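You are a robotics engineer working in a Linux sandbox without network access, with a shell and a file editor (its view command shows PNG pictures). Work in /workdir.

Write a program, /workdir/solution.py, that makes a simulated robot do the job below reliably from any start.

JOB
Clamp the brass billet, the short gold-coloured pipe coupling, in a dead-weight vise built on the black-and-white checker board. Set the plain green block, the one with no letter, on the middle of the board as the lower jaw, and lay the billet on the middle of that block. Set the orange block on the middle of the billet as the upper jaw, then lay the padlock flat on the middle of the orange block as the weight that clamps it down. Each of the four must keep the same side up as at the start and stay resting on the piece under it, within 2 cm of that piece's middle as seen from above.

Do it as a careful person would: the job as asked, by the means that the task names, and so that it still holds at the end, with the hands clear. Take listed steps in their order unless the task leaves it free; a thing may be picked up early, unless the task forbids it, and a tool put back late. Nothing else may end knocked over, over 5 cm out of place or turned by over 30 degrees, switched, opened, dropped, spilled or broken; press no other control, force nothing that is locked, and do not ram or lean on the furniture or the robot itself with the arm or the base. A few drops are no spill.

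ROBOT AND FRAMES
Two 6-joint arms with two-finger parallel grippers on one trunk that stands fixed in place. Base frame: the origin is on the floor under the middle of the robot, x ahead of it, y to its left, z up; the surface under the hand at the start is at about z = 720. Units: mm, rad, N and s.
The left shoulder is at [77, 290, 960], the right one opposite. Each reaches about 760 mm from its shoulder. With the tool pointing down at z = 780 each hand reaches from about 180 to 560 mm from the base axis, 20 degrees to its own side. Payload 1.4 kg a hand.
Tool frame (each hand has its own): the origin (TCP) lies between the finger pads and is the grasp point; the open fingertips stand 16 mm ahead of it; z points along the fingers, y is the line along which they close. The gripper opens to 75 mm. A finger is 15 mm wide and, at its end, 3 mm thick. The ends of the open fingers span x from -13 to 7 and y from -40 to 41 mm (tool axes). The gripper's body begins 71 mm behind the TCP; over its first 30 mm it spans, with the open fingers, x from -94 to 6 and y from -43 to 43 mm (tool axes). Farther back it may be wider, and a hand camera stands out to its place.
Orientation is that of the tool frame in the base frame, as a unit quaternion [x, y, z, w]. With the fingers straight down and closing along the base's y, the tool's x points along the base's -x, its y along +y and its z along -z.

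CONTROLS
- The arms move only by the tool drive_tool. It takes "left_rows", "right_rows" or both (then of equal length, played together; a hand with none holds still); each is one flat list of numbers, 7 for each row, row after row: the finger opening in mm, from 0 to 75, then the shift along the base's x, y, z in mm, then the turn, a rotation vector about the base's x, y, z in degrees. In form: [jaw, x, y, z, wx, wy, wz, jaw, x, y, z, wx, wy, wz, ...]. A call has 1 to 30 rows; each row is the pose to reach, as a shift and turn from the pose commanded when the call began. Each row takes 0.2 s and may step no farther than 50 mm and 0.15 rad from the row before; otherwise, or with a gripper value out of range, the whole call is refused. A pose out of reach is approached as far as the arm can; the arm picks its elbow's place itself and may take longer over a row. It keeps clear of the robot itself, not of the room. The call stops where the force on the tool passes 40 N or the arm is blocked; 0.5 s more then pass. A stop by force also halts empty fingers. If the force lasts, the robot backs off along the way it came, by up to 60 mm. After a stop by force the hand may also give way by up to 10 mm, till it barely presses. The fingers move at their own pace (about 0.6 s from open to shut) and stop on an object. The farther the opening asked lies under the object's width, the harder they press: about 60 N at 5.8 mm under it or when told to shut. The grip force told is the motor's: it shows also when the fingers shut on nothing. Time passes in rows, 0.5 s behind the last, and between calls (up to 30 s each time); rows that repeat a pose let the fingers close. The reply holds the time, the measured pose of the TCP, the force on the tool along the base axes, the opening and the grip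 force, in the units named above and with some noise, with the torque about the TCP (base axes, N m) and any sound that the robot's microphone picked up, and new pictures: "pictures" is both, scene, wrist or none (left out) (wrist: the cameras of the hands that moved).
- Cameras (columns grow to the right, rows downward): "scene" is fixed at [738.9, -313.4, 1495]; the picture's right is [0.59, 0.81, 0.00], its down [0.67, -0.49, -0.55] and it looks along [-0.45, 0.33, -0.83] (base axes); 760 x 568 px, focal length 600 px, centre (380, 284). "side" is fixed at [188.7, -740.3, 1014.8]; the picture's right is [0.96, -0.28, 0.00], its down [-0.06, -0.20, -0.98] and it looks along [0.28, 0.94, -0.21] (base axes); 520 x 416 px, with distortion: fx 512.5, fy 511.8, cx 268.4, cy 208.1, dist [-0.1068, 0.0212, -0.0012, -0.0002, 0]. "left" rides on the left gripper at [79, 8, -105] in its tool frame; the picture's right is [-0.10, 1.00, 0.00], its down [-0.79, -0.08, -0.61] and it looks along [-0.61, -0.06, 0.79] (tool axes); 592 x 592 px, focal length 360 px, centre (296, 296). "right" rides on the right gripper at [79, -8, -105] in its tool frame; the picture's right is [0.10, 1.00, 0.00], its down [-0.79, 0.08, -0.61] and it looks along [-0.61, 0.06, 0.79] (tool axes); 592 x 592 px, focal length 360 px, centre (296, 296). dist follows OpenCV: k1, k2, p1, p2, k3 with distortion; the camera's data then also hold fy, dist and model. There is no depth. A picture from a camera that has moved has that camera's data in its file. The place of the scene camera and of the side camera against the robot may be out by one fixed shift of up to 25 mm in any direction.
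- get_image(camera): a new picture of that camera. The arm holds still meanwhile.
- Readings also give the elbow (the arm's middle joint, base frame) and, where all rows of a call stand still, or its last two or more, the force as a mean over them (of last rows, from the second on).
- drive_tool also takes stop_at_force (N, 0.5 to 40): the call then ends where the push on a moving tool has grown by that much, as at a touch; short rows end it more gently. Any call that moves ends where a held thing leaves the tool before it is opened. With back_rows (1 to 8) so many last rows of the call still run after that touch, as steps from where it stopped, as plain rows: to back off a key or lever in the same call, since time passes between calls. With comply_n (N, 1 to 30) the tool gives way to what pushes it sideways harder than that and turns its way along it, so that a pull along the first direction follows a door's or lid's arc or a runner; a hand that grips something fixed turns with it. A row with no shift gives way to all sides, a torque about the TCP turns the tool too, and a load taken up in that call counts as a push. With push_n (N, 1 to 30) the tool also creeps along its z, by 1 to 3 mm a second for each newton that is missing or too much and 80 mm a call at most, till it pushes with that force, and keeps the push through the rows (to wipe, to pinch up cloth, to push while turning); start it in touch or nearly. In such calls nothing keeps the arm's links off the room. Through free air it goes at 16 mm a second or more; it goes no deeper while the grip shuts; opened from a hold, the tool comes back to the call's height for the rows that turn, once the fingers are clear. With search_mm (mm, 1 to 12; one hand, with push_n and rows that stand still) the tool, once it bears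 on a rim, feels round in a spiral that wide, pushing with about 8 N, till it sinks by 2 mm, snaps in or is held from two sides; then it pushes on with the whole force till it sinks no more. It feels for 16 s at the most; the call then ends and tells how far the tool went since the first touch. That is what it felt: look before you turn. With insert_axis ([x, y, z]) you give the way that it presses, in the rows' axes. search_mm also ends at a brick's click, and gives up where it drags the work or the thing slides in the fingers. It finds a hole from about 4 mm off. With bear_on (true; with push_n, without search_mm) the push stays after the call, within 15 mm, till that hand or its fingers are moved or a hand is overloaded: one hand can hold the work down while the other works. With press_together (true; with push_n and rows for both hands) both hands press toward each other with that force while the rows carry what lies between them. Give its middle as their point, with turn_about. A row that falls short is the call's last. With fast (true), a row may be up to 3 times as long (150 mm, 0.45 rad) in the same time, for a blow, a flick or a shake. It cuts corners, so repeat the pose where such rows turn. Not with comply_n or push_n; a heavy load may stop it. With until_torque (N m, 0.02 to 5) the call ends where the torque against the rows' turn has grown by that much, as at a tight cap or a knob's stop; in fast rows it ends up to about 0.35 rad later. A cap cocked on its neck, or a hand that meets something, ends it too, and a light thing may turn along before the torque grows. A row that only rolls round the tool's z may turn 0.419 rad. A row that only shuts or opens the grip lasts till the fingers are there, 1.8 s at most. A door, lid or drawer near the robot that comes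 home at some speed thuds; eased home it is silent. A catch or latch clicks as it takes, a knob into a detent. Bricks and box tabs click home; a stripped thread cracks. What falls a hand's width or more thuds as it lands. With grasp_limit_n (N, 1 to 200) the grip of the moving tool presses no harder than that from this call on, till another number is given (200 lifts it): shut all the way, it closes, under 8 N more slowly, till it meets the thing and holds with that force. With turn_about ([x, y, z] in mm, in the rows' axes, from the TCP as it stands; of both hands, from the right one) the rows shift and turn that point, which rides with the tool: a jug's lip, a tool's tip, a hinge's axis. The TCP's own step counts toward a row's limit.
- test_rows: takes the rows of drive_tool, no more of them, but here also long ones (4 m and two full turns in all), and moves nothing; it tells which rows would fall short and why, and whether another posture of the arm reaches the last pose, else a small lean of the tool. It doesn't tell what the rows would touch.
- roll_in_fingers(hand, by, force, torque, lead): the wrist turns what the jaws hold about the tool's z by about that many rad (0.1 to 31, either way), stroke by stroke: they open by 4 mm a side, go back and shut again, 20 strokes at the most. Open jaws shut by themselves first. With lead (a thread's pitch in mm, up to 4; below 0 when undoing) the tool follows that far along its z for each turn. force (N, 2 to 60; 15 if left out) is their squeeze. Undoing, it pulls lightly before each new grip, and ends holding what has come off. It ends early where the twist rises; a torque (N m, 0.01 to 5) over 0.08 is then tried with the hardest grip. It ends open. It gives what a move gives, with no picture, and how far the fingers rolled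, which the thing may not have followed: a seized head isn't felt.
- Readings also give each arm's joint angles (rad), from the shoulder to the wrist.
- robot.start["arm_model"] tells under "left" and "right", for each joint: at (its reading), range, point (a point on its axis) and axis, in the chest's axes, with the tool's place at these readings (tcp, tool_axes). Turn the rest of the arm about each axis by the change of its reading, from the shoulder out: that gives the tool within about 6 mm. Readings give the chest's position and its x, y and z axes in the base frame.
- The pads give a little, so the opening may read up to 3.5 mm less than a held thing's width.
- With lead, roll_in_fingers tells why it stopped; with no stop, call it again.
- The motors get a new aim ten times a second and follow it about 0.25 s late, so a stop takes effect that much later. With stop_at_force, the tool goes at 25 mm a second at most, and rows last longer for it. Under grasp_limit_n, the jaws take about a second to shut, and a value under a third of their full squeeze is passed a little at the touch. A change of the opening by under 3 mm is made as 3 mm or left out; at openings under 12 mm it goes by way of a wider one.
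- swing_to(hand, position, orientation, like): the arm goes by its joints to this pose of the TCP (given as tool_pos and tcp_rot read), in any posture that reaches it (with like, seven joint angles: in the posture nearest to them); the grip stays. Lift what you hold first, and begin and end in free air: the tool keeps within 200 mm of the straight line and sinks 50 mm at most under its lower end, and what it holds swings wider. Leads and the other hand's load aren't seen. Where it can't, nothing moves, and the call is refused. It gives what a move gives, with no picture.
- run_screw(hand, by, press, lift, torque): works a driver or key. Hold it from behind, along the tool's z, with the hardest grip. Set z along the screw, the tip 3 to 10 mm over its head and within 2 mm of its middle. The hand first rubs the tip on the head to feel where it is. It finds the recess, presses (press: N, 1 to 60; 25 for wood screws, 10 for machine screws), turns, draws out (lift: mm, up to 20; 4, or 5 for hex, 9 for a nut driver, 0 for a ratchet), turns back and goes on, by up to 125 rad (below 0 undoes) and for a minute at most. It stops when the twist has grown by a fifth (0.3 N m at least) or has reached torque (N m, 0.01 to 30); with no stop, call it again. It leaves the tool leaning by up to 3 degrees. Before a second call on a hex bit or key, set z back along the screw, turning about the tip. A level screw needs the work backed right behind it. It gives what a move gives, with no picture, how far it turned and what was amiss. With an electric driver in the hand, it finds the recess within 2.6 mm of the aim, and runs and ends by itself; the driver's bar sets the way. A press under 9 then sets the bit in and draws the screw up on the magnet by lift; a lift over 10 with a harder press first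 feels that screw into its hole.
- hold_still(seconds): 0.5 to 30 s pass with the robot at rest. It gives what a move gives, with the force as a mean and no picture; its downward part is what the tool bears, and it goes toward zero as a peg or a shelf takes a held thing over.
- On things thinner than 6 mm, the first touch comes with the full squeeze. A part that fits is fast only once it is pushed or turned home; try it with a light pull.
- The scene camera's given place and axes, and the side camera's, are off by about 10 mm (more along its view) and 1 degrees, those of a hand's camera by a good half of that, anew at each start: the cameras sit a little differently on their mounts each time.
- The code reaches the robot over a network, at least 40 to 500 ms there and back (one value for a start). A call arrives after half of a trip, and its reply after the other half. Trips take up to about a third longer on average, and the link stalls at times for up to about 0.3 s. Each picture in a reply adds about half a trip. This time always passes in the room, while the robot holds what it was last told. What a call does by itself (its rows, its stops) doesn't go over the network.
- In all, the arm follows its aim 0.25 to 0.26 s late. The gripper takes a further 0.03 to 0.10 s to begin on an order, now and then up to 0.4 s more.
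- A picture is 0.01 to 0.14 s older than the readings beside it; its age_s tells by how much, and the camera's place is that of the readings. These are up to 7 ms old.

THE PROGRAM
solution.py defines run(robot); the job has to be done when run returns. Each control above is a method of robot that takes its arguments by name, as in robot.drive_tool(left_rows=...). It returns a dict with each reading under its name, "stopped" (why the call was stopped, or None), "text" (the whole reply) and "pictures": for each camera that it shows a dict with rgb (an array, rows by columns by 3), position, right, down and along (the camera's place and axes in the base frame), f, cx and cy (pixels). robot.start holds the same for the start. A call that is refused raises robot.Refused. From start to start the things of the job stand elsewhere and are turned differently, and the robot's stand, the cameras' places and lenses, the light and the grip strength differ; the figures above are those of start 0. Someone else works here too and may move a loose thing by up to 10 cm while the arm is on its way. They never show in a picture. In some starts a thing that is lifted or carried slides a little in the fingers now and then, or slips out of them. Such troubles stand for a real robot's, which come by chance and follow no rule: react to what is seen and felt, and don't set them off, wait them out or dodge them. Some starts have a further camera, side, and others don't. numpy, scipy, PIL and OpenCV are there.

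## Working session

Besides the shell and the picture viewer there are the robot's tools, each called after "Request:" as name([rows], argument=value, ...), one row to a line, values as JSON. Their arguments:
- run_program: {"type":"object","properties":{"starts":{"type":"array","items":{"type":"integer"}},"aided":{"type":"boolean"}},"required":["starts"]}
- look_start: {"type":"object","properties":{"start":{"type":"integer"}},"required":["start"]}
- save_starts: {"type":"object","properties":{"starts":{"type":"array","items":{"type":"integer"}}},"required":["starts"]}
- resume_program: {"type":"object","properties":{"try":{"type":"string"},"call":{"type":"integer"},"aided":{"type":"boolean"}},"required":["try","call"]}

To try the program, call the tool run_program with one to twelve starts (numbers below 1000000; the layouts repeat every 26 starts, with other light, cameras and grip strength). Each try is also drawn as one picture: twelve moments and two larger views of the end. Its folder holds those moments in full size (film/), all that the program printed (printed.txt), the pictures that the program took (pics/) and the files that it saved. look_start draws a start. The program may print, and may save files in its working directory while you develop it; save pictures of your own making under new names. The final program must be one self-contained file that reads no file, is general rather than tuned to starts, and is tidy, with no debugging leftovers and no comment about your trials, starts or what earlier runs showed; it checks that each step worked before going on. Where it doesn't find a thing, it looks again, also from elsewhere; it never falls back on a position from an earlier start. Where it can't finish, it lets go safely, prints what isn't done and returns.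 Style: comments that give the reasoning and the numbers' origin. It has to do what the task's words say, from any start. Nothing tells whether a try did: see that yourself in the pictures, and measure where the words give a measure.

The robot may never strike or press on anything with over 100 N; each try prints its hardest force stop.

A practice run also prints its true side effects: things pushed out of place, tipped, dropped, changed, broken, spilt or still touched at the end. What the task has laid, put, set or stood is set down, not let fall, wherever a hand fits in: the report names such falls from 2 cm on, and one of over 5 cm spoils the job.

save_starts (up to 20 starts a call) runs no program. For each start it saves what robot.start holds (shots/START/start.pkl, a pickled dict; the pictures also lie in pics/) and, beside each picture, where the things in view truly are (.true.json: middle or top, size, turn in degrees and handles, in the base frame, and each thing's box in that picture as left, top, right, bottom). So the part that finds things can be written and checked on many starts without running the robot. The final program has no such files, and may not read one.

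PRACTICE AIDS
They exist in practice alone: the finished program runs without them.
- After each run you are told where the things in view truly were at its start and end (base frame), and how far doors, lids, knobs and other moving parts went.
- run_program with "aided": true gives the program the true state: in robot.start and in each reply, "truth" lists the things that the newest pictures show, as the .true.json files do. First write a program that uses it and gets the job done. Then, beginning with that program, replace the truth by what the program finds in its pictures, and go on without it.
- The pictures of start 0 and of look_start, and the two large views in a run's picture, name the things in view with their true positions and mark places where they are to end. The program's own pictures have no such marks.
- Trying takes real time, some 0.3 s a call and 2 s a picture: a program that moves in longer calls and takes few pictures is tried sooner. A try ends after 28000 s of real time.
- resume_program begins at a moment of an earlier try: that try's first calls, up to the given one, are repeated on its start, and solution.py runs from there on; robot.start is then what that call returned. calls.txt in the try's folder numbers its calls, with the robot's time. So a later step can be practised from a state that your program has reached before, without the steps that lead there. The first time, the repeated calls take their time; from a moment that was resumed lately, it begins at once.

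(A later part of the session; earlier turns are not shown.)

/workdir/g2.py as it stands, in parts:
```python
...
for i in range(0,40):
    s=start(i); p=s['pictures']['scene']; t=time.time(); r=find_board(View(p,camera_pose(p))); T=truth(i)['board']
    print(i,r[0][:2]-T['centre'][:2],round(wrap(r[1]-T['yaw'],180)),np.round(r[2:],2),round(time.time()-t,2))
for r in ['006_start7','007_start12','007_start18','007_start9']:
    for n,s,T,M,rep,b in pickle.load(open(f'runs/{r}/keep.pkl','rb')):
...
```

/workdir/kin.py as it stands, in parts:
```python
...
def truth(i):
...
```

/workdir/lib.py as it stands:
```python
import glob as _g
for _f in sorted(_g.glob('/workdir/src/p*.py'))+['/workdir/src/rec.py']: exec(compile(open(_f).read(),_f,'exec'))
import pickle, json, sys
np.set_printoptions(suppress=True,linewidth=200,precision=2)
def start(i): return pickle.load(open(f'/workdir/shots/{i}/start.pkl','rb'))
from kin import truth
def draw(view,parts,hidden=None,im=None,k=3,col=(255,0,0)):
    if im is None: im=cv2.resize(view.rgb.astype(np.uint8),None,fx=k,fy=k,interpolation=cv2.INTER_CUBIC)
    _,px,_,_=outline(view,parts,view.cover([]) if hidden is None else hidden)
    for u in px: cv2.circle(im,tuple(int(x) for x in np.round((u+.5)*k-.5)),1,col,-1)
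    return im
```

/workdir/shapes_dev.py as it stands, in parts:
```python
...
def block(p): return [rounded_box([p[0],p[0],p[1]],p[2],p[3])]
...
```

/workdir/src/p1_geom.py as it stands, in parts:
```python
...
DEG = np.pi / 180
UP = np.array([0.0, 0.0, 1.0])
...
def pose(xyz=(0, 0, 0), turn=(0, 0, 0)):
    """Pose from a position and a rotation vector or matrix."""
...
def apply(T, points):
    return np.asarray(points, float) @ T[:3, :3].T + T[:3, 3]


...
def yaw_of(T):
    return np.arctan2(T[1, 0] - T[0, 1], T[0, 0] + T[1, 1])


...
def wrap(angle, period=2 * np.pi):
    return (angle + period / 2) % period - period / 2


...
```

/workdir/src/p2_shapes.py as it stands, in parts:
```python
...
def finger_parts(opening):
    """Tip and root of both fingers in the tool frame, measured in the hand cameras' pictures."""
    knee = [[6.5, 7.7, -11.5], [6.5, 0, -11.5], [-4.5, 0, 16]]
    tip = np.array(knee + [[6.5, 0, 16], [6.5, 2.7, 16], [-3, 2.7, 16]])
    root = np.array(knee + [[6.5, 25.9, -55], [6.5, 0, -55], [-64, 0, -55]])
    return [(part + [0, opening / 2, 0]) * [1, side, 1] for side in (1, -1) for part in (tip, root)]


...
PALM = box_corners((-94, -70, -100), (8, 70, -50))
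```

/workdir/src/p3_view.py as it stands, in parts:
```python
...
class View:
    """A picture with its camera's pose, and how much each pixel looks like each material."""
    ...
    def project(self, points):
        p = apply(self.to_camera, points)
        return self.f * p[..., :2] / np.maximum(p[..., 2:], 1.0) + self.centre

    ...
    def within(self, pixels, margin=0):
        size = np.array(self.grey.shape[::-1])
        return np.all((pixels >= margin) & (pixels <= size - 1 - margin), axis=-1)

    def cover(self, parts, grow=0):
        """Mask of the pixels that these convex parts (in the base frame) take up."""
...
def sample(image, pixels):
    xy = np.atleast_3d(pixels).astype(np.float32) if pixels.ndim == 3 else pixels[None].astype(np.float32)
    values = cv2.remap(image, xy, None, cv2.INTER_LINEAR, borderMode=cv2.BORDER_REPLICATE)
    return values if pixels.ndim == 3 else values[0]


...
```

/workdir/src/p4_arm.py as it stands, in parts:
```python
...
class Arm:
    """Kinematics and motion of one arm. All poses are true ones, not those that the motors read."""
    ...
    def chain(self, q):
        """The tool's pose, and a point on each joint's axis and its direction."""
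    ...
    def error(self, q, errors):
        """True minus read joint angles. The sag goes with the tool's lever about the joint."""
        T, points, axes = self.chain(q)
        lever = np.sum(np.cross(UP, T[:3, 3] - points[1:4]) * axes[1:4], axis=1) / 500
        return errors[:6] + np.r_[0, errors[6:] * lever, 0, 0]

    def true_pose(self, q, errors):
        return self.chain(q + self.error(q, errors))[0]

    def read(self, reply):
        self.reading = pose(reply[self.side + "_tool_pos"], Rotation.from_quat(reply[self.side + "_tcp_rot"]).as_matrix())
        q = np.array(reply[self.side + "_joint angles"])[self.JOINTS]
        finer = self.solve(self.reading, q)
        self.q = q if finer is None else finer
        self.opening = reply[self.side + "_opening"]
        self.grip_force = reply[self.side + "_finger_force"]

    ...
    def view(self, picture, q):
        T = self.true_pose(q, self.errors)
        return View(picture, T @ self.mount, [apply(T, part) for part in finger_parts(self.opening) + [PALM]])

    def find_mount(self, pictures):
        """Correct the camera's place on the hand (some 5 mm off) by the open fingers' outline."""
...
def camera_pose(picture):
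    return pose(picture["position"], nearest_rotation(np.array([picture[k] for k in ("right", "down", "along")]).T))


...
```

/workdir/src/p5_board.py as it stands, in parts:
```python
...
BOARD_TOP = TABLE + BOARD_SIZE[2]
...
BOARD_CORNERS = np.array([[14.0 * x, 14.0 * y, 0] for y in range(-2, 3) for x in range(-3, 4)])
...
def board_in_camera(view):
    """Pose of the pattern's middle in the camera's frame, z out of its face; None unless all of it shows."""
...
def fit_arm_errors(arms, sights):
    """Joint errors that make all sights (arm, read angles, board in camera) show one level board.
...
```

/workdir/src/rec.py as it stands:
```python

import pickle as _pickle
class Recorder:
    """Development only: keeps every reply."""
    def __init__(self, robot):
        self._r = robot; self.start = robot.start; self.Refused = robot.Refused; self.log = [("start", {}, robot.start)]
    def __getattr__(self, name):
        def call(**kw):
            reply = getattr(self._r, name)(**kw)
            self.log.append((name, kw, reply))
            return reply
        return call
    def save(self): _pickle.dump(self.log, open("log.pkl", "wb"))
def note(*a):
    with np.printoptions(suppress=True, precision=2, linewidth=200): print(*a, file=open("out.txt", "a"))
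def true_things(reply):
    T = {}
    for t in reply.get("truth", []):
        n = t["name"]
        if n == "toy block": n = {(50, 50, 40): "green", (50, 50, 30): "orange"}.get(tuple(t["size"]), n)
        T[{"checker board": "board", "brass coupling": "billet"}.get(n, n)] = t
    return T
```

```bash
cd /workdir; cat > g3.py <<'E'
from lib import *
import types
for r in ['006_start7','007_start12','007_start18','007_start9']:
    L=pickle.load(open(f'runs/{r}/log.pkl','rb')); rob=types.SimpleNamespace(start=L[0][2])
    arms=[Arm(rob,s) for s in('right','left')]; S=[]; P={a.side:[] for a in arms}
    for k,(n,kw,rep) in enumerate(L[1:]):
        for a in arms:
            if a.side in rep['pictures'] and a.side+'_rows' in kw:
                a.read(rep); v=a.view(rep['pictures'][a.side],a.q); B=board_in_camera(v); P[a.side].append(rep['pictures'][a.side])
                if B is not None: S.append((a,a.q,B,len(P[a.side])))
    for a in arms: a.find_mount(P[a.side][:6])
    print(r,len(S),truth(int(r.split('start')[1]))['board']['centre'])
    for name,sub in(('cal',[s for s in S if s[3]<=6]),('all',S)):
      for sc in(0.98,1,1.01,1.02,1.03,1.05,1.07):
        sg=[(a,q,pose(B[:3,3]*sc,B[:3,:3])) for a,q,B,k in sub]
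        E,b,mis=fit_arm_errors(arms,sg)
        spread=np.r_[[2.5] * 6, [1.0] * 3, [0.3] * 3]*DEG
        print('  ',name,sc,b[:2,3],'chi2 %.1f prior %.1f'%(np.sum(mis**2)*6,np.sum((E/spread)**2)))
    E,b,mis=fit_arm_errors(arms,[s[:3] for s in S if s[3]<=6])
    for a,q,B,k in S:
        e=E[arms.index(a)]; T=a.true_pose(q,e[:9])@a.mount@pose(turn=e[9:])@B
        print('     ',a.side,k,T[:3,3]-b[:3,3],T[:2,2]/DEG,np.linalg.norm(B[:3,3]).round())
E
python3 g3.py
```

```text
006_start7 14 [580.0, 5.0, 725.0]
   cal 0.98 [579.8    0.33] chi2 108.7 prior 20.8
   cal 1 [590.11   0.46] chi2 46.7 prior 8.0
   cal 1.01 [595.12   0.54] chi2 47.6 prior 8.0
   cal 1.02 [600.02   0.62] chi2 69.7 prior 12.1
   cal 1.03 [604.83   0.7 ] chi2 113.1 prior 20.2
   cal 1.05 [614.15   0.87] chi2 263.0 prior 48.1
   cal 1.07 [623.11   1.04] chi2 496.9 prior 90.8
   all 0.98 [577.49   1.57] chi2 182.7 prior 22.8
   all 1 [587.04   1.74] chi2 107.5 prior 9.1
   all 1.01 [591.71   1.82] chi2 114.0 prior 7.7
   all 1.02 [596.3    1.91] chi2 149.9 prior 9.8
   all 1.03 [600.83   2.  ] chi2 215.2 prior 15.5
   all 1.05 [609.66   2.19] chi2 433.4 prior 37.0
   all 1.07 [618.21   2.37] chi2 768.4 prior 71.9
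      right 1 [ 1.24 -2.15 -0.59] [ 0.   -0.09] 409.0
      right 2 [-0.3   1.4  -0.24] [ 0.19 -0.1 ] 328.0
      right 3 [ 0.08 -0.4  -0.45] [ 0.12 -0.01] 419.0
      right 4 [ 0.2   0.17 -0.71] [-0.11 -0.17] 423.0
      right 5 [0.01 0.54 0.4 ] [0.1  0.04] 343.0
      right 6 [-1.22 -0.29  1.63] [ 0.   -0.06] 425.0
      right 7 [ 2.54 -4.33 -1.34] [0.06 0.2 ] 471.0
      left 1 [-0.08  0.06 -1.97] [-0.11  0.06] 418.0
      left 2 [-0.14 -0.23 -1.17] [-0.13  0.01] 335.0
      left 3 [0.3  0.82 0.4 ] [0.04 0.27] 423.0
      left 4 [ 1.1   0.31 -0.6 ] [0.06 0.39] 431.0
      left 5 [-0.37  0.44  1.02] [ 0.16 -0.15] 347.0
      left 6 [-0.82 -0.65  2.1 ] [0.28 0.05] 432.0
      left 7 [-0.37  7.15 -2.45] [ 0.37 -0.05] 478.0
007_start12 14 [584.0, -89.0, 725.0]
   cal 0.98 [569.42 -91.09] chi2 92.8 prior 18.7
   cal 1 [577.   -93.51] chi2 27.7 prior 8.2
   cal 1.01 [580.71 -94.66] chi2 33.2 prior 9.0
   cal 1.02 [584.36 -95.79] chi2 63.6 prior 13.8
   cal 1.03 [587.96 -96.87] chi2 118.7 prior 22.4
   cal 1.05 [595.02 -98.96] chi2 301.4 prior 51.5
   cal 1.07 [ 601.89 -100.91] chi2 578.6 prior 95.9
   all 0.98 [569.7  -90.89] chi2 135.3 prior 20.9
   all 1 [576.99 -93.55] chi2 46.6 prior 8.7
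   all 1.01 [580.58 -94.8 ] chi2 53.0 prior 8.7
   all 1.02 [584.14 -95.98] chi2 92.9 prior 12.8
   all 1.03 [587.66 -97.12] chi2 165.8 prior 21.0
   all 1.05 [594.61 -99.22] chi2 409.2 prior 49.5
   all 1.07 [ 601.45 -101.1 ] chi2 780.1 prior 94.1
      right 1 [ 0.2  -2.28 -0.09] [ 0.14 -0.02] 424.0
      right 2 [0.   1.28 0.07] [ 0.04 -0.04] 343.0
      right 3 [-0.58  0.57  0.14] [ 0.03 -0.01] 345.0
      right 4 [0.1  0.08 0.12] [ 0.03 -0.11] 431.0
      right 5 [ 0.7   0.22 -0.01] [0.01 0.22] 339.0
      right 6 [-0.45 -0.47  0.  ] [ 0.06 -0.21] 420.0
      right 7 [ 1.73 -3.17 -0.87] [-0.04  0.03] 464.0
      left 1 [-0.53 -0.72 -1.11] [0.16 0.16] 397.0
      left 2 [0.34 0.64 0.42] [ 0.08 -0.13] 399.0
      left 3 [-0.21  0.46  0.1 ] [-0.16 -0.08] 406.0
      left 4 [ 0.61 -0.06  0.45] [-0.13  0.01] 406.0
      left 5 [ 0.31  0.43 -0.42] [-0.05  0.02] 412.0
      left 6 [-0.5  -0.16  0.33] [0.22 0.32] 414.0
      right 13 [-1.66 -2.68 -1.16] [ 0.15 -0.01] 328.0
007_start18 13 [556.0, -114.0, 725.0]
   cal 0.98 [ 542.05 -100.94] chi2 111.9 prior 21.1
   cal 1 [ 548.89 -102.44] chi2 39.2 prior 12.1
   cal 1.01 [ 552.23 -103.19] chi2 36.4 prior 13.5
   cal 1.02 [ 555.51 -103.96] chi2 55.7 prior 18.8
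   cal 1.03 [ 558.74 -104.73] chi2 96.8 prior 28.0
   cal 1.05 [ 565.04 -106.28] chi2 244.0 prior 58.0
   cal 1.07 [ 571.14 -107.85] chi2 476.2 prior 103.1
   all 0.98 [ 542.24 -100.79] chi2 154.1 prior 21.2
   all 1 [ 548.43 -103.08] chi2 55.6 prior 12.6
   all 1.01 [ 551.48 -104.17] chi2 56.7 prior 12.6
   all 1.02 [ 554.51 -105.24] chi2 90.8 prior 15.4
   all 1.03 [ 557.51 -106.27] chi2 157.9 prior 21.2
   all 1.05 [ 563.45 -108.23] chi2 389.7 prior 41.3
   all 1.07 [ 569.31 -110.07] chi2 749.9 prior 72.9
      right 1 [ 0.5  -1.34 -1.55] [ 0.05 -0.12] 386.0
      right 2 [ 0.36  0.76 -0.34] [ 0.09 -0.25] 389.0
      right 3 [-0.48  0.68  0.22] [-0.03 -0.15] 316.0
      right 4 [ 0.44 -1.82  0.18] [ 0.19 -0.06] 394.0
      right 5 [-0.19  0.8   0.5 ] [0.05 0.16] 320.0
      right 6 [-0.58  0.24  1.12] [-0.01 -0.14] 401.0
      right 7 [ 1.48 -3.42 -0.63] [0.05 0.13] 426.0
      left 1 [ 0.11 -0.16 -2.4 ] [0.02 0.27] 414.0
      left 3 [ 0.39  0.92 -0.03] [0.05 0.14] 406.0
      left 4 [0.6  0.52 0.44] [0.02 0.12] 411.0
      left 5 [ 0.3  -0.5  -0.25] [ 0.02 -0.05] 327.0
      left 6 [-1.43 -0.1   2.09] [0.2  0.06] 399.0
      right 13 [ 0.21 -2.33 -0.67] [-0.1   0.15] 320.0
007_start9 13 [517.0, -128.0, 725.0]
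   cal 0.98 [ 512.74 -119.63] chi2 66.0 prior 20.2
   cal 1 [ 519.93 -119.78] chi2 28.3 prior 6.4
   cal 1.01 [ 523.41 -119.88] chi2 44.0 prior 7.1
   cal 1.02 [ 526.84 -120.01] chi2 82.5 prior 12.8
   cal 1.03 [ 530.19 -120.15] chi2 143.7 prior 23.4
   cal 1.05 [ 536.71 -120.5 ] chi2 333.6 prior 59.0
   cal 1.07 [ 542.98 -120.93] chi2 612.8 prior 113.4
   all 0.98 [ 513.03 -119.27] chi2 79.6 prior 20.7
   all 1 [ 519.35 -120.33] chi2 31.2 prior 6.7
   all 1.01 [ 522.47 -120.83] chi2 56.6 prior 5.9
   all 1.02 [ 525.55 -121.31] chi2 114.8 prior 9.3
   all 1.03 [ 528.61 -121.77] chi2 205.3 prior 16.8
   all 1.05 [ 534.65 -122.62] chi2 482.0 prior 44.1
   all 1.07 [ 540.58 -123.39] chi2 883.8 prior 88.0
      right 1 [-0.28 -0.32 -0.46] [0.09 0.15] 405.0
      right 2 [-0.66  1.24  0.36] [-0.13  0.02] 403.0
      right 3 [ 0.92  0.61 -0.59] [0.01 0.11] 322.0
      right 4 [ 0.28 -1.17 -0.99] [-0.01 -0.15] 403.0
      right 5 [-0.28 -0.44  0.42] [ 0.07 -0.24] 406.0
      right 6 [ 0.03 -0.13  0.87] [ 0.08 -0.18] 404.0
      left 1 [-0.04  0.05 -1.26] [-0.02  0.11] 396.0
      left 2 [-0.09 -0.34 -0.05] [0.09 0.  ] 313.0
      left 3 [0.45 0.46 0.66] [-0.06 -0.03] 386.0
      left 4 [0.58 0.1  0.05] [0.01 0.19] 389.0
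      left 5 [-0.44  0.34  0.35] [ 0.14 -0.09] 384.0
      left 6 [-0.49 -0.41  0.29] [ 0.02 -0.01] 381.0
      right 13 [ 1.06  0.78 -1.4 ] [ 0.03 -0.15] 305.0
```

```bash
cd /workdir; cat > g4.py <<'E'
from lib import *
import types,os
def corners(view):
    big = cv2.resize(view.grey.astype(np.uint8), None, fx=2, fy=2, interpolation=cv2.INTER_CUBIC)
    found, c = cv2.findChessboardCornersSB(big, (7, 5), flags=cv2.CALIB_CB_ACCURACY)
    return ((c.reshape(-1, 2) + 0.5) / 2 - 0.5) if found else None
C=[]
for f in sorted(_g.glob('runs/00*/pics/*_left.png')+_g.glob('runs/00*/pics/*_right.png')+_g.glob('shots/*/pics/*_left.png')+_g.glob('shots/*/pics/*_right.png')):
    g=cv2.imread(f).mean(2); c=corners(types.SimpleNamespace(grey=g))
    if c is not None: C.append((f,c))
pickle.dump(C,open('corners.pkl','wb'))
print(len(C))
for side in('left','right'):
    X=[c.astype(np.float32) for f,c in C if side in f]
    print(side,len(X),np.percentile([np.linalg.norm(c.mean(0)-296) for c in X],[0,25,50,75,100]))
    K=np.array([[360,0,295.5],[0,360,295.5],[0,0,1.]])
    base=cv2.CALIB_USE_INTRINSIC_GUESS|cv2.CALIB_ZERO_TANGENT_DIST|cv2.CALIB_FIX_K3|cv2.CALIB_FIX_K2
    for fl in(cv2.CALIB_FIX_K1|cv2.CALIB_FIX_FOCAL_LENGTH|cv2.CALIB_FIX_PRINCIPAL_POINT,cv2.CALIB_FIX_K1,0):
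        r=cv2.calibrateCameraExtended([BOARD_CORNERS.astype(np.float32)]*len(X),X,(592,592),K.copy(),np.zeros(5),flags=base|fl)
        print(round(r[0],4),r[1][[0,1,0,1],[0,1,2,2]],r[2].ravel()[0],r[5].ravel()[:5])
E
sed -i 's/^from lib import \*/from lib import *\nimport glob as _g/' g4.py; python3 g4.py
```

```text
262
left 77 [  2.12  21.57  46.22 136.04 288.87]
0.1551 [360.  360.  295.5 295.5] 0.0 [0. 0. 0. 0. 0.]
0.1542 [361.85 365.94 297.45 291.22] 0.0 [2.88 2.57 0.41 7.92 0.  ]
0.154 [362.94 368.38 297.48 290.62] 0.007149614225264999 [3.   2.63 0.41 7.93 0.  ]
right 185 [  7.47  18.59  25.89  54.01 276.67]
0.2401 [360.  360.  295.5 295.5] 0.0 [0. 0. 0. 0. 0.]
0.2398 [370.53 358.68 295.54 318.47] 0.0 [2.92 2.55 0.32 7.57 0.  ]
0.2398 [370.16 358.88 295.56 317.55] -0.0001727551761750229 [3.01 2.56 0.35 7.66 0.  ]
```

```bash
cd /workdir; cat > g5.py <<'E'
from lib import *
import types,os
D=[]
for r in ['006_start7','007_start12','007_start18','007_start9']:
    L=pickle.load(open(f'runs/{r}/log.pkl','rb')); rob=types.SimpleNamespace(start=L[0][2])
    arms=[Arm(rob,s) for s in('right','left')]; S=[]; P={a.side:[] for a in arms}; last={}; sgn={}
    for k,(n,kw,rep) in enumerate(L[1:]):
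        for a in arms:
            if a.side+'_rows' in kw:
                q0=a.q.copy(); a.read(rep)
                s=sgn.setdefault(a.side,np.zeros(6)); s[:]=np.clip(s+(a.q-q0)/(0.1*DEG),-1,1)
                if a.side in rep['pictures']:
                    v=a.view(rep['pictures'][a.side],a.q); B=board_in_camera(v); P[a.side].append(rep['pictures'][a.side])
                    if B is not None: S.append((arms.index(a),a.q,B,len(P[a.side]),s.copy()))
    for a in arms: a.find_mount(P[a.side][:6]); a.robot=None
    D.append((arms,S))
pickle.dump(D,open('g5.pkl','wb'))
for s in D[0][1]: print(s[0],s[3],s[1]/DEG,s[4])
E
python3 g5.py; cat > g6.py <<'E'
from lib import *
D=pickle.load(open('g5.pkl','rb'))
def solve(extra,n,sig):
    # linearised problem: shared extra parameters
    rowsA=[];rowsB=[];rr=[];pri=[]
    for arms,S in D:
        E,b,mis=fit_arm_errors(arms,[(arms[s[0]],s[1],s[2]) for s in S])
        x0=np.r_[b[:2,3],yaw_of(b),E.ravel()]
        def res(x,y):
            out=[]
            for i,q,B,k,sg in S:
                a=arms[i]; e=x[3+12*i:15+12*i]; dq,dm=extra(a,i,q,sg,y)
                T=a.chain(q+a.error(q,e[:9])+dq)[0]@a.mount@pose(dm,e[9:])@B
                out.append(np.r_[T[:3,3]-[x[0],x[1],730],np.r_[T[:2,2],wrap(yaw_of(T)-x[2],np.pi)]/(.2*DEG)])
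            return np.r_[np.ravel(out),x[3:]/np.tile(np.r_[[2.5]*6,[1.]*3,[.3]*3]*DEG,2)]
        y0=np.zeros(n); r0=res(x0,y0)
        rowsA.append(np.array([(res(x0+1e-5*e,y0)-r0)/1e-5 for e in np.eye(len(x0))]).T)
        rowsB.append(np.array([(res(x0,y0+1e-5*e)-r0)/1e-5 for e in np.eye(n)]).T); rr.append(r0)
    from scipy.linalg import block_diag
    out=[]
    for B in(np.vstack(rowsB),block_diag(*rowsB)):
        A=block_diag(*rowsA); m=B.shape[1]
        J=np.block([[A,B],[np.zeros((m,A.shape[1])),np.eye(m)/sig]]); r=np.r_[np.concatenate(rr),np.zeros(m)]
        x=np.linalg.lstsq(J,-r,rcond=None)[0]; out.append((np.sum((J@x+r)**2),x[-m:]))
    return np.sum(r**2),out
z=np.zeros(3)
def grav(a,i,q,sg,y):
    T,P,A=a.chain(q); c=apply(T,[-43,0,-100]); return y*np.sum(np.cross(UP,c-P)*A,1)/100,z
for name,f,n,sig,u in[('gain',lambda a,i,q,sg,y:(y*(q-[0,.7,1.4,.7,1.57,0]),z),6,.03,100),
  ('gain2',lambda a,i,q,sg,y:(y[6*i:6*i+6]*(q-[0,.7,1.4,.7,1.57,0]),z),12,.03,100),
  ('backlash',lambda a,i,q,sg,y:(y*sg,z),6,.3*DEG,57.3),('grav',grav,6,1*DEG,57.3),
  ('mount',lambda a,i,q,sg,y:(0*q,y*[1,1-2*i,1]),3,5,1),('mount2',lambda a,i,q,sg,y:(0*q,y[3*i:3*i+3]),6,5,1)]:
    c0,o=solve(f,n,sig); print(name,round(c0),'shared',round(o[0][0]),o[0][1]*u,'each',round(o[1][0])); print((o[1][1]*u).reshape(4,-1))
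E
python3 g6.py
```

```text
0 1 [ 12.49  20.75  89.92  48.12  63.07 -49.2 ] [-1.   -0.78  0.43 -0.9  -1.   -1.  ]
0 2 [ 24.73  41.53  63.3   56.84  74.19 -39.76] [ 1.  1. -1.  1.  1.  1.]
0 3 [33.12 21.12 81.82 53.58 90.2   0.95] [ 1.   -1.    0.87 -0.8   1.    1.  ]
0 4 [ 33.68   4.61 111.5   29.73  91.19   1.37] [ 1. -1.  1. -1.  1.  1.]
0 5 [ 40.99  44.52  58.02  59.28 106.13  40.97] [ 1.  1. -1.  1.  1.  1.]
0 6 [ 52.9   24.46  84.79  49.9  117.26  50.78] [ 1.   -1.    1.   -0.99  1.    1.  ]
0 7 [ 22.01  13.53  77.89  60.66 100.86  18.94] [-1.   -0.79 -1.    1.   -1.   -1.  ]
1 1 [ 12.22  20.53  90.4   48.17  62.69 -49.37] [ 1.  1. -1. -1. -1. -1.]
1 2 [ 24.36  40.56  65.19  55.47  74.34 -39.51] [ 1.  1. -1.  1.  1.  1.]
1 3 [32.73 21.29 82.46 53.11 89.93  0.5 ] [ 1. -1.  1. -1.  1.  1.]
1 4 [ 33.     4.21 112.16  29.67  90.68   1.  ] [ 1. -1.  1. -1.  1.  1.]
1 5 [ 40.65  44.3   58.9   58.91 106.29  41.12] [ 1.  1. -1.  1.  1.  1.]
1 6 [ 52.56  23.44  86.37  49.28 117.25  50.91] [ 1.   -0.99  0.96 -0.72  1.    1.  ]
1 7 [ 22.08  13.25  78.27  60.38 101.03  19.2 ] [-1.   -1.   -0.95  0.66 -1.   -1.  ]
gain 278 shared 238 [-1.3  -0.35 -0.23 -0.58 -0.25 -0.55] each 213
[[-2.25 -0.56 -0.62 -2.   -0.75 -0.83]
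 [-0.69 -0.18  0.25  0.37  0.39 -0.43]
 [-1.39 -0.38 -0.25 -0.52 -0.08 -0.7 ]
 [ 0.26 -0.47 -0.46 -0.58  0.51  0.08]]
gain2 278 shared 227 [-1.62 -0.25 -0.25 -0.45 -0.34 -0.54 -0.99 -0.34 -0.2  -1.11 -0.04 -0.65] each 195
[[-2.59 -0.48 -0.3  -1.01 -0.49 -0.96 -1.82 -0.47 -0.7  -2.65 -0.96 -0.66]
 [-1.33 -0.09  0.16  0.41  0.2  -0.51  0.28  0.16  0.49  0.02  0.87 -0.24]
 [-1.81 -0.11 -0.33 -0.57 -0.57 -0.76 -0.62 -0.42  0.08 -0.34  0.73 -0.58]
 [ 0.77 -0.54 -0.47 -0.58  0.87  0.51 -0.3  -0.53 -0.38 -0.35  0.47 -0.7 ]]
backlash 278 shared 165 [-0.19 -0.02  0.07  0.04 -0.   -0.09] each 147
[[-0.24 -0.03  0.12  0.06  0.03 -0.14]
 [-0.22 -0.    0.09  0.1  -0.04 -0.08]
 [-0.16 -0.1   0.    0.    0.02 -0.08]
 [-0.08  0.02  0.06  0.   -0.01 -0.01]]
grav 278 shared 275 [ 0.    0.06  0.09  0.04 -0.2   0.  ] each 271
[[ 0.    0.18 -0.04  0.28  0.34  0.  ]
 [-0.    0.02  0.31 -0.19 -0.46  0.  ]
 [-0.    0.05  0.09  0.05 -0.29  0.  ]
 [ 0.   -0.   -0.05  0.17 -0.31 -0.  ]]
mount 278 shared 275 [-0.48 -0.91 -0.13] each 266
[[-0.9  -0.32 -1.33]
 [-0.31 -2.21  0.66]
 [-0.38 -0.64  1.29]
 [-0.11 -0.39 -0.95]]
mount2 278 shared 262 [ 0.84 -0.99 -0.07 -2.28  0.58 -0.73] each 246
[[ 1.64 -2.23  0.42 -2.52  1.3  -3.11]
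 [ 0.32 -2.29  1.09 -1.38  1.78 -0.4 ]
 [ 1.05 -0.25  0.82 -2.46  0.57  1.25]
 [ 0.52 -0.15 -2.29 -0.83  0.05  0.86]]
```

```bash
cd /workdir; cat > g2.py <<'E'
from lib import *
import time,types
def find_board(view, hiders=()):
    x, y = np.meshgrid(np.arange(240.0, 760, 2), np.arange(-460.0, 460, 2))
    grid = np.dstack([x, y, np.full_like(x, BOARD_TOP)])
    pixels = view.project(grid)
    seen = view.within(pixels) & (sample(view.cover(view.fingers + list(hiders), 4), pixels) == 0)
    plan = sample(view.grey, pixels) / view.white
    ink = (np.clip((cv2.blur(plan, (14, 14)) - plan) / 0.12, -1, 1) * seen).astype(np.float32)
    u, v = np.meshgrid(*[np.arange(-72.0, 73, 2)] * 2)
    best = (0,)
    for yaw in np.arange(0, 180, 3) * DEG:
        a, b = u * np.cos(yaw) + v * np.sin(yaw), v * np.cos(yaw) - u * np.sin(yaw)
        pattern = np.sin(a * np.pi / 14) * np.sin(b * np.pi / 14) * (np.abs(a) < 56) * (np.abs(b) < 42)
        _, score, _, (col, row) = cv2.minMaxLoc(cv2.filter2D(ink, -1, pattern.astype(np.float32), borderType=cv2.BORDER_CONSTANT))
        if score > best[0]:
            best = score, row, col, yaw, np.abs(pattern)
    score, row, col, yaw, area = best
    shown = np.sum(np.pad(seen, 36)[row:row + 73, col:col + 73] * area)
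    return grid[row,col], yaw/DEG, score/area.sum(), score/shown
for i in range(0,40):
    s=start(i); T=truth(i)['board']; o=[]
    for c in('scene','left','right'):
        p=s['pictures'][c];  r=find_board(View(p,camera_pose(p)))
        o.append(f"{str(np.round(r[0][:2]-T['centre'][:2])):14} {round(wrap(r[1]-T['yaw'],180)):4} {r[2]:.2f} {r[3]:.2f}")
    print(i,' | '.join(o))
for r in ['006_start7','007_start12']:
    for n,s,T,M,rep,b in pickle.load(open(f'runs/{r}/keep.pkl','rb')):
        v=View(rep['pictures'][s],T@M,[apply(T,p) for p in finger_parts(75)+[PALM]])
        q=find_board(v); print(r,n,s,q[0]-b[:3,3],round(wrap(q[1]-yaw_of(b)/DEG,180)),np.round(q[2:],2))
E
python3 g2.py
```

```text
0 [9. 3.]           0 0.96 0.96 | [43. 47.]         6 0.27 0.27 | [-17. -17.]       0 0.68 0.68
1 [-21.   6.]       0 0.98 0.98 | [-25. -10.]       0 0.73 0.73 | [-43. -18.]      -3 0.56 0.56
2 [-1. 17.]         0 0.98 0.98 | [ 23. -21.]       3 0.79 0.79 | [25. 11.]        -3 0.76 0.76
3 [-15.  12.]      -1 0.98 0.98 | [21.  6.]         5 0.46 0.46 | [-39.  10.]       2 0.78 0.78
4 [ 2. 21.]        -1 0.97 0.97 | [-48.  53.]      44 0.27 0.27 | [  0. -11.]      -1 0.88 0.88
5 [ 0. 16.]        -1 0.98 0.98 | [-6.  2.]        -1 0.92 0.94 | [-10.   8.]      -1 0.91 0.91
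6 [  6. -11.]       0 0.99 0.99 | [24. -3.]         0 0.68 0.68 | [18. 15.]         3 0.72 0.72
7 [-44. -11.]       1 0.93 0.93 | [-34. -15.]      88 0.74 0.74 | [-52. -39.]     -65 0.31 0.31
8 [-7. -6.]         2 0.85 0.96 | [-45.  28.]      -1 0.43 0.43 | [  1. -18.]      -1 0.94 0.94
9 [ 15. -10.]      -1 0.79 0.98 | [9. 4.]           2 0.96 0.96 | [-5. -2.]         5 0.83 0.83
10 [-24. -11.]       1 0.97 0.98 | [-6. -3.]         1 0.35 0.35 | [-20.  -3.]       1 0.89 0.89
11 [17. -4.]         1 0.97 0.97 | [-15.  14.]      -5 0.46 0.46 | [-13.   2.]       4 0.43 0.43
12 [-18. -23.]       2 0.76 0.78 | [ 90. 341.]     -25 0.24 0.24 | [28. 11.]        -4 0.93 0.93
13 [25.  2.]         1 0.96 0.96 | [55. 42.]       -89 0.24 0.24 | [-9.  4.]         1 0.64 0.64
14 [14.  4.]        -2 1.00 1.00 | [34.  0.]         1 0.47 0.47 | [-10. -16.]      -2 0.64 0.64
15 [-3.  9.]         0 0.87 0.87 | [ 35. -19.]       3 0.80 0.80 | [11. 35.]         6 0.95 0.95
16 [-22.  18.]      -1 0.99 0.99 | [ 22. -22.]      -4 0.32 0.32 | [ -2. -24.]      -4 0.37 0.37
17 [ 2. 12.]         0 0.93 0.98 | [-28.  18.]       3 0.76 0.76 | [20. 14.]         3 0.77 0.77
18 [-10.  52.]       0 0.95 0.95 | [-28. -50.]     -42 0.28 0.28 | [12. -4.]        -3 0.90 0.90
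19 [ 2. 22.]        -1 0.93 0.93 | [-36. -24.]      -4 0.56 0.56 | [30. 28.]        -1 0.64 0.64
20 [-6.  1.]         2 0.94 0.94 | [126. 487.]     -49 0.18 0.18 | [ 6. -7.]        -1 0.94 0.94
21 [20. -8.]         1 0.97 0.97 | [ -2. -34.]      -2 0.83 0.83 | [-10.   4.]      -2 0.97 0.97
22 [ 19. -25.]       0 0.95 0.95 | [-15. -33.]     -87 0.31 0.31 | [33. 15.]         0 0.72 0.72
23 [  3. -52.]      -1 0.97 0.97 | [ 35. -12.]      89 0.31 0.31 | [-25.   6.]      -1 0.75 0.75
24 [ 21. -11.]       1 0.96 0.96 | [ 37. -21.]       1 0.64 0.64 | [ 5. 31.]         1 0.93 0.93
25 [  0. -26.]       2 0.96 0.96 | [50. 82.]       -22 0.19 0.19 | [42. 16.]        86 0.49 0.49
26 [-11. -11.]       0 0.96 0.96 | [19. 17.]       -87 0.50 0.50 | [ -3. -13.]       0 0.90 0.90
27 [-17. -14.]       0 0.96 0.96 | [-21. -20.]       0 0.91 0.91 | [-25.  -8.]      -3 0.82 0.82
28 [ 1. 29.]         0 0.98 0.98 | [ -3. -13.]     -87 0.52 0.52 | [21.  5.]        -3 0.54 0.54
29 [-29.  10.]      -1 0.96 0.96 | [103. 318.]     -22 0.24 0.24 | [-33.   2.]       2 0.84 0.84
30 [-2. 19.]         2 0.98 0.98 | [-30.  11.]      -1 0.65 0.65 | [-18.  -7.]      -1 0.67 0.67
31 [-30.   6.]      -1 0.98 0.98 | [-12.   2.]      -1 0.84 0.84 | [-12.   4.]      -1 0.96 0.96
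32 [-4. 33.]         0 0.94 0.94 | [  8. -51.]       0 0.29 0.29 | [16. 37.]         3 0.77 0.77
33 [ 0. 21.]         1 0.96 0.96 | [-20.  -7.]      -2 0.92 0.92 | [-40. -27.]       1 0.45 0.45
34 [-27.   0.]       2 0.95 0.95 | [-29.  34.]     -88 0.44 0.44 | [ 5. -4.]        -1 0.94 0.94
35 [23. 30.]        -1 0.96 0.96 | [9. 4.]           2 0.84 0.97 | [  5. -12.]       5 0.94 0.94
36 [-46.  -7.]       1 0.97 0.97 | [-6. -3.]         1 0.54 0.54 | [-22.  -1.]       1 0.90 0.90
37 [-9. 26.]         1 0.97 0.97 | [-29.   8.]      -2 0.81 0.81 | [-7. 26.]         4 0.41 0.41
38 [36.  9.]         2 0.95 0.95 | [34. 75.]         2 0.55 0.63 | [24.  9.]        -4 0.90 0.90
39 [ -3. -26.]       1 0.96 0.96 | [-27. -22.]     -89 0.46 0.46 | [-11.  10.]       1 0.95 0.95
006_start7 survey right [ 1.89 -4.46  0.  ] 1 [0.98 0.98]
006_start7 survey left [-2.11  7.54  0.  ] 1 [0.97 0.97]
006_start7 billet right [ 1.89 -0.46  0.  ] 1 [0.97 0.97]
006_start7 billet right [-0.11  1.54  0.  ] 1 [0.37 0.96]
006_start7 billet right [-0.11 -0.46  0.  ] 1 [0.77 0.97]
006_start7 billet right [-2.11 -0.46  0.  ] 1 [0.71 0.95]
006_start7 padlock right [-4.11 -6.46  0.  ] 1 [0.7  0.93]
006_start7 padlock right [ 11.89 -28.46   0.  ] 1 [0.28 0.55]
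006_start7 padlock right [-4.11 -6.46  0.  ] 1 [0.94 0.94]
006_start7 padlock right [  7.89 -30.46   0.  ] 1 [0.4  0.52]
006_start7 green left [47.89 53.54  0.  ] 7 [0.24 0.29]
006_start7 green left [-22.11   3.54   0.  ] 1 [0.5  0.66]
006_start7 green left [ 55.89 113.54   0.  ] -77 [0.25 0.25]
006_start7 green left [-8.11  7.54  0.  ] 1 [0.91 0.91]
007_start12 survey right [ 1.   -2.49  0.  ] 0 [0.98 0.98]
007_start12 survey left [-3.   11.51  0.  ] 0 [0.94 0.97]
007_start12 billet right [-1.    1.51  0.  ] 0 [0.83 1.  ]
007_start12 billet right [-1.   -0.49  0.  ] 0 [0.89 0.99]
007_start12 billet right [-1.    1.51  0.  ] 0 [0.57 0.98]
007_start12 billet right [-1.    1.51  0.  ] 0 [0.83 0.98]
007_start12 padlock right [-3.   -2.49  0.  ] 0 [0.6  0.98]
007_start12 padlock right [-3.   -4.49  0.  ] 0 [0.95 0.96]
007_start12 padlock right [-1.   -0.49  0.  ] 0 [0.4  0.97]
007_start12 padlock right [-5.   -2.49  0.  ] 0 [0.94 0.94]
007_start12 green left [89.   75.51  0.  ] -36 [0.26 0.31]
007_start12 green left [-33.    67.51   0.  ] -39 [0.32 0.34]
007_start12 green left [-27.   -20.49   0.  ] 90 [0.36 0.5 ]
007_start12 green left [-9.   11.51  0.  ] 0 [0.87 0.87]
```

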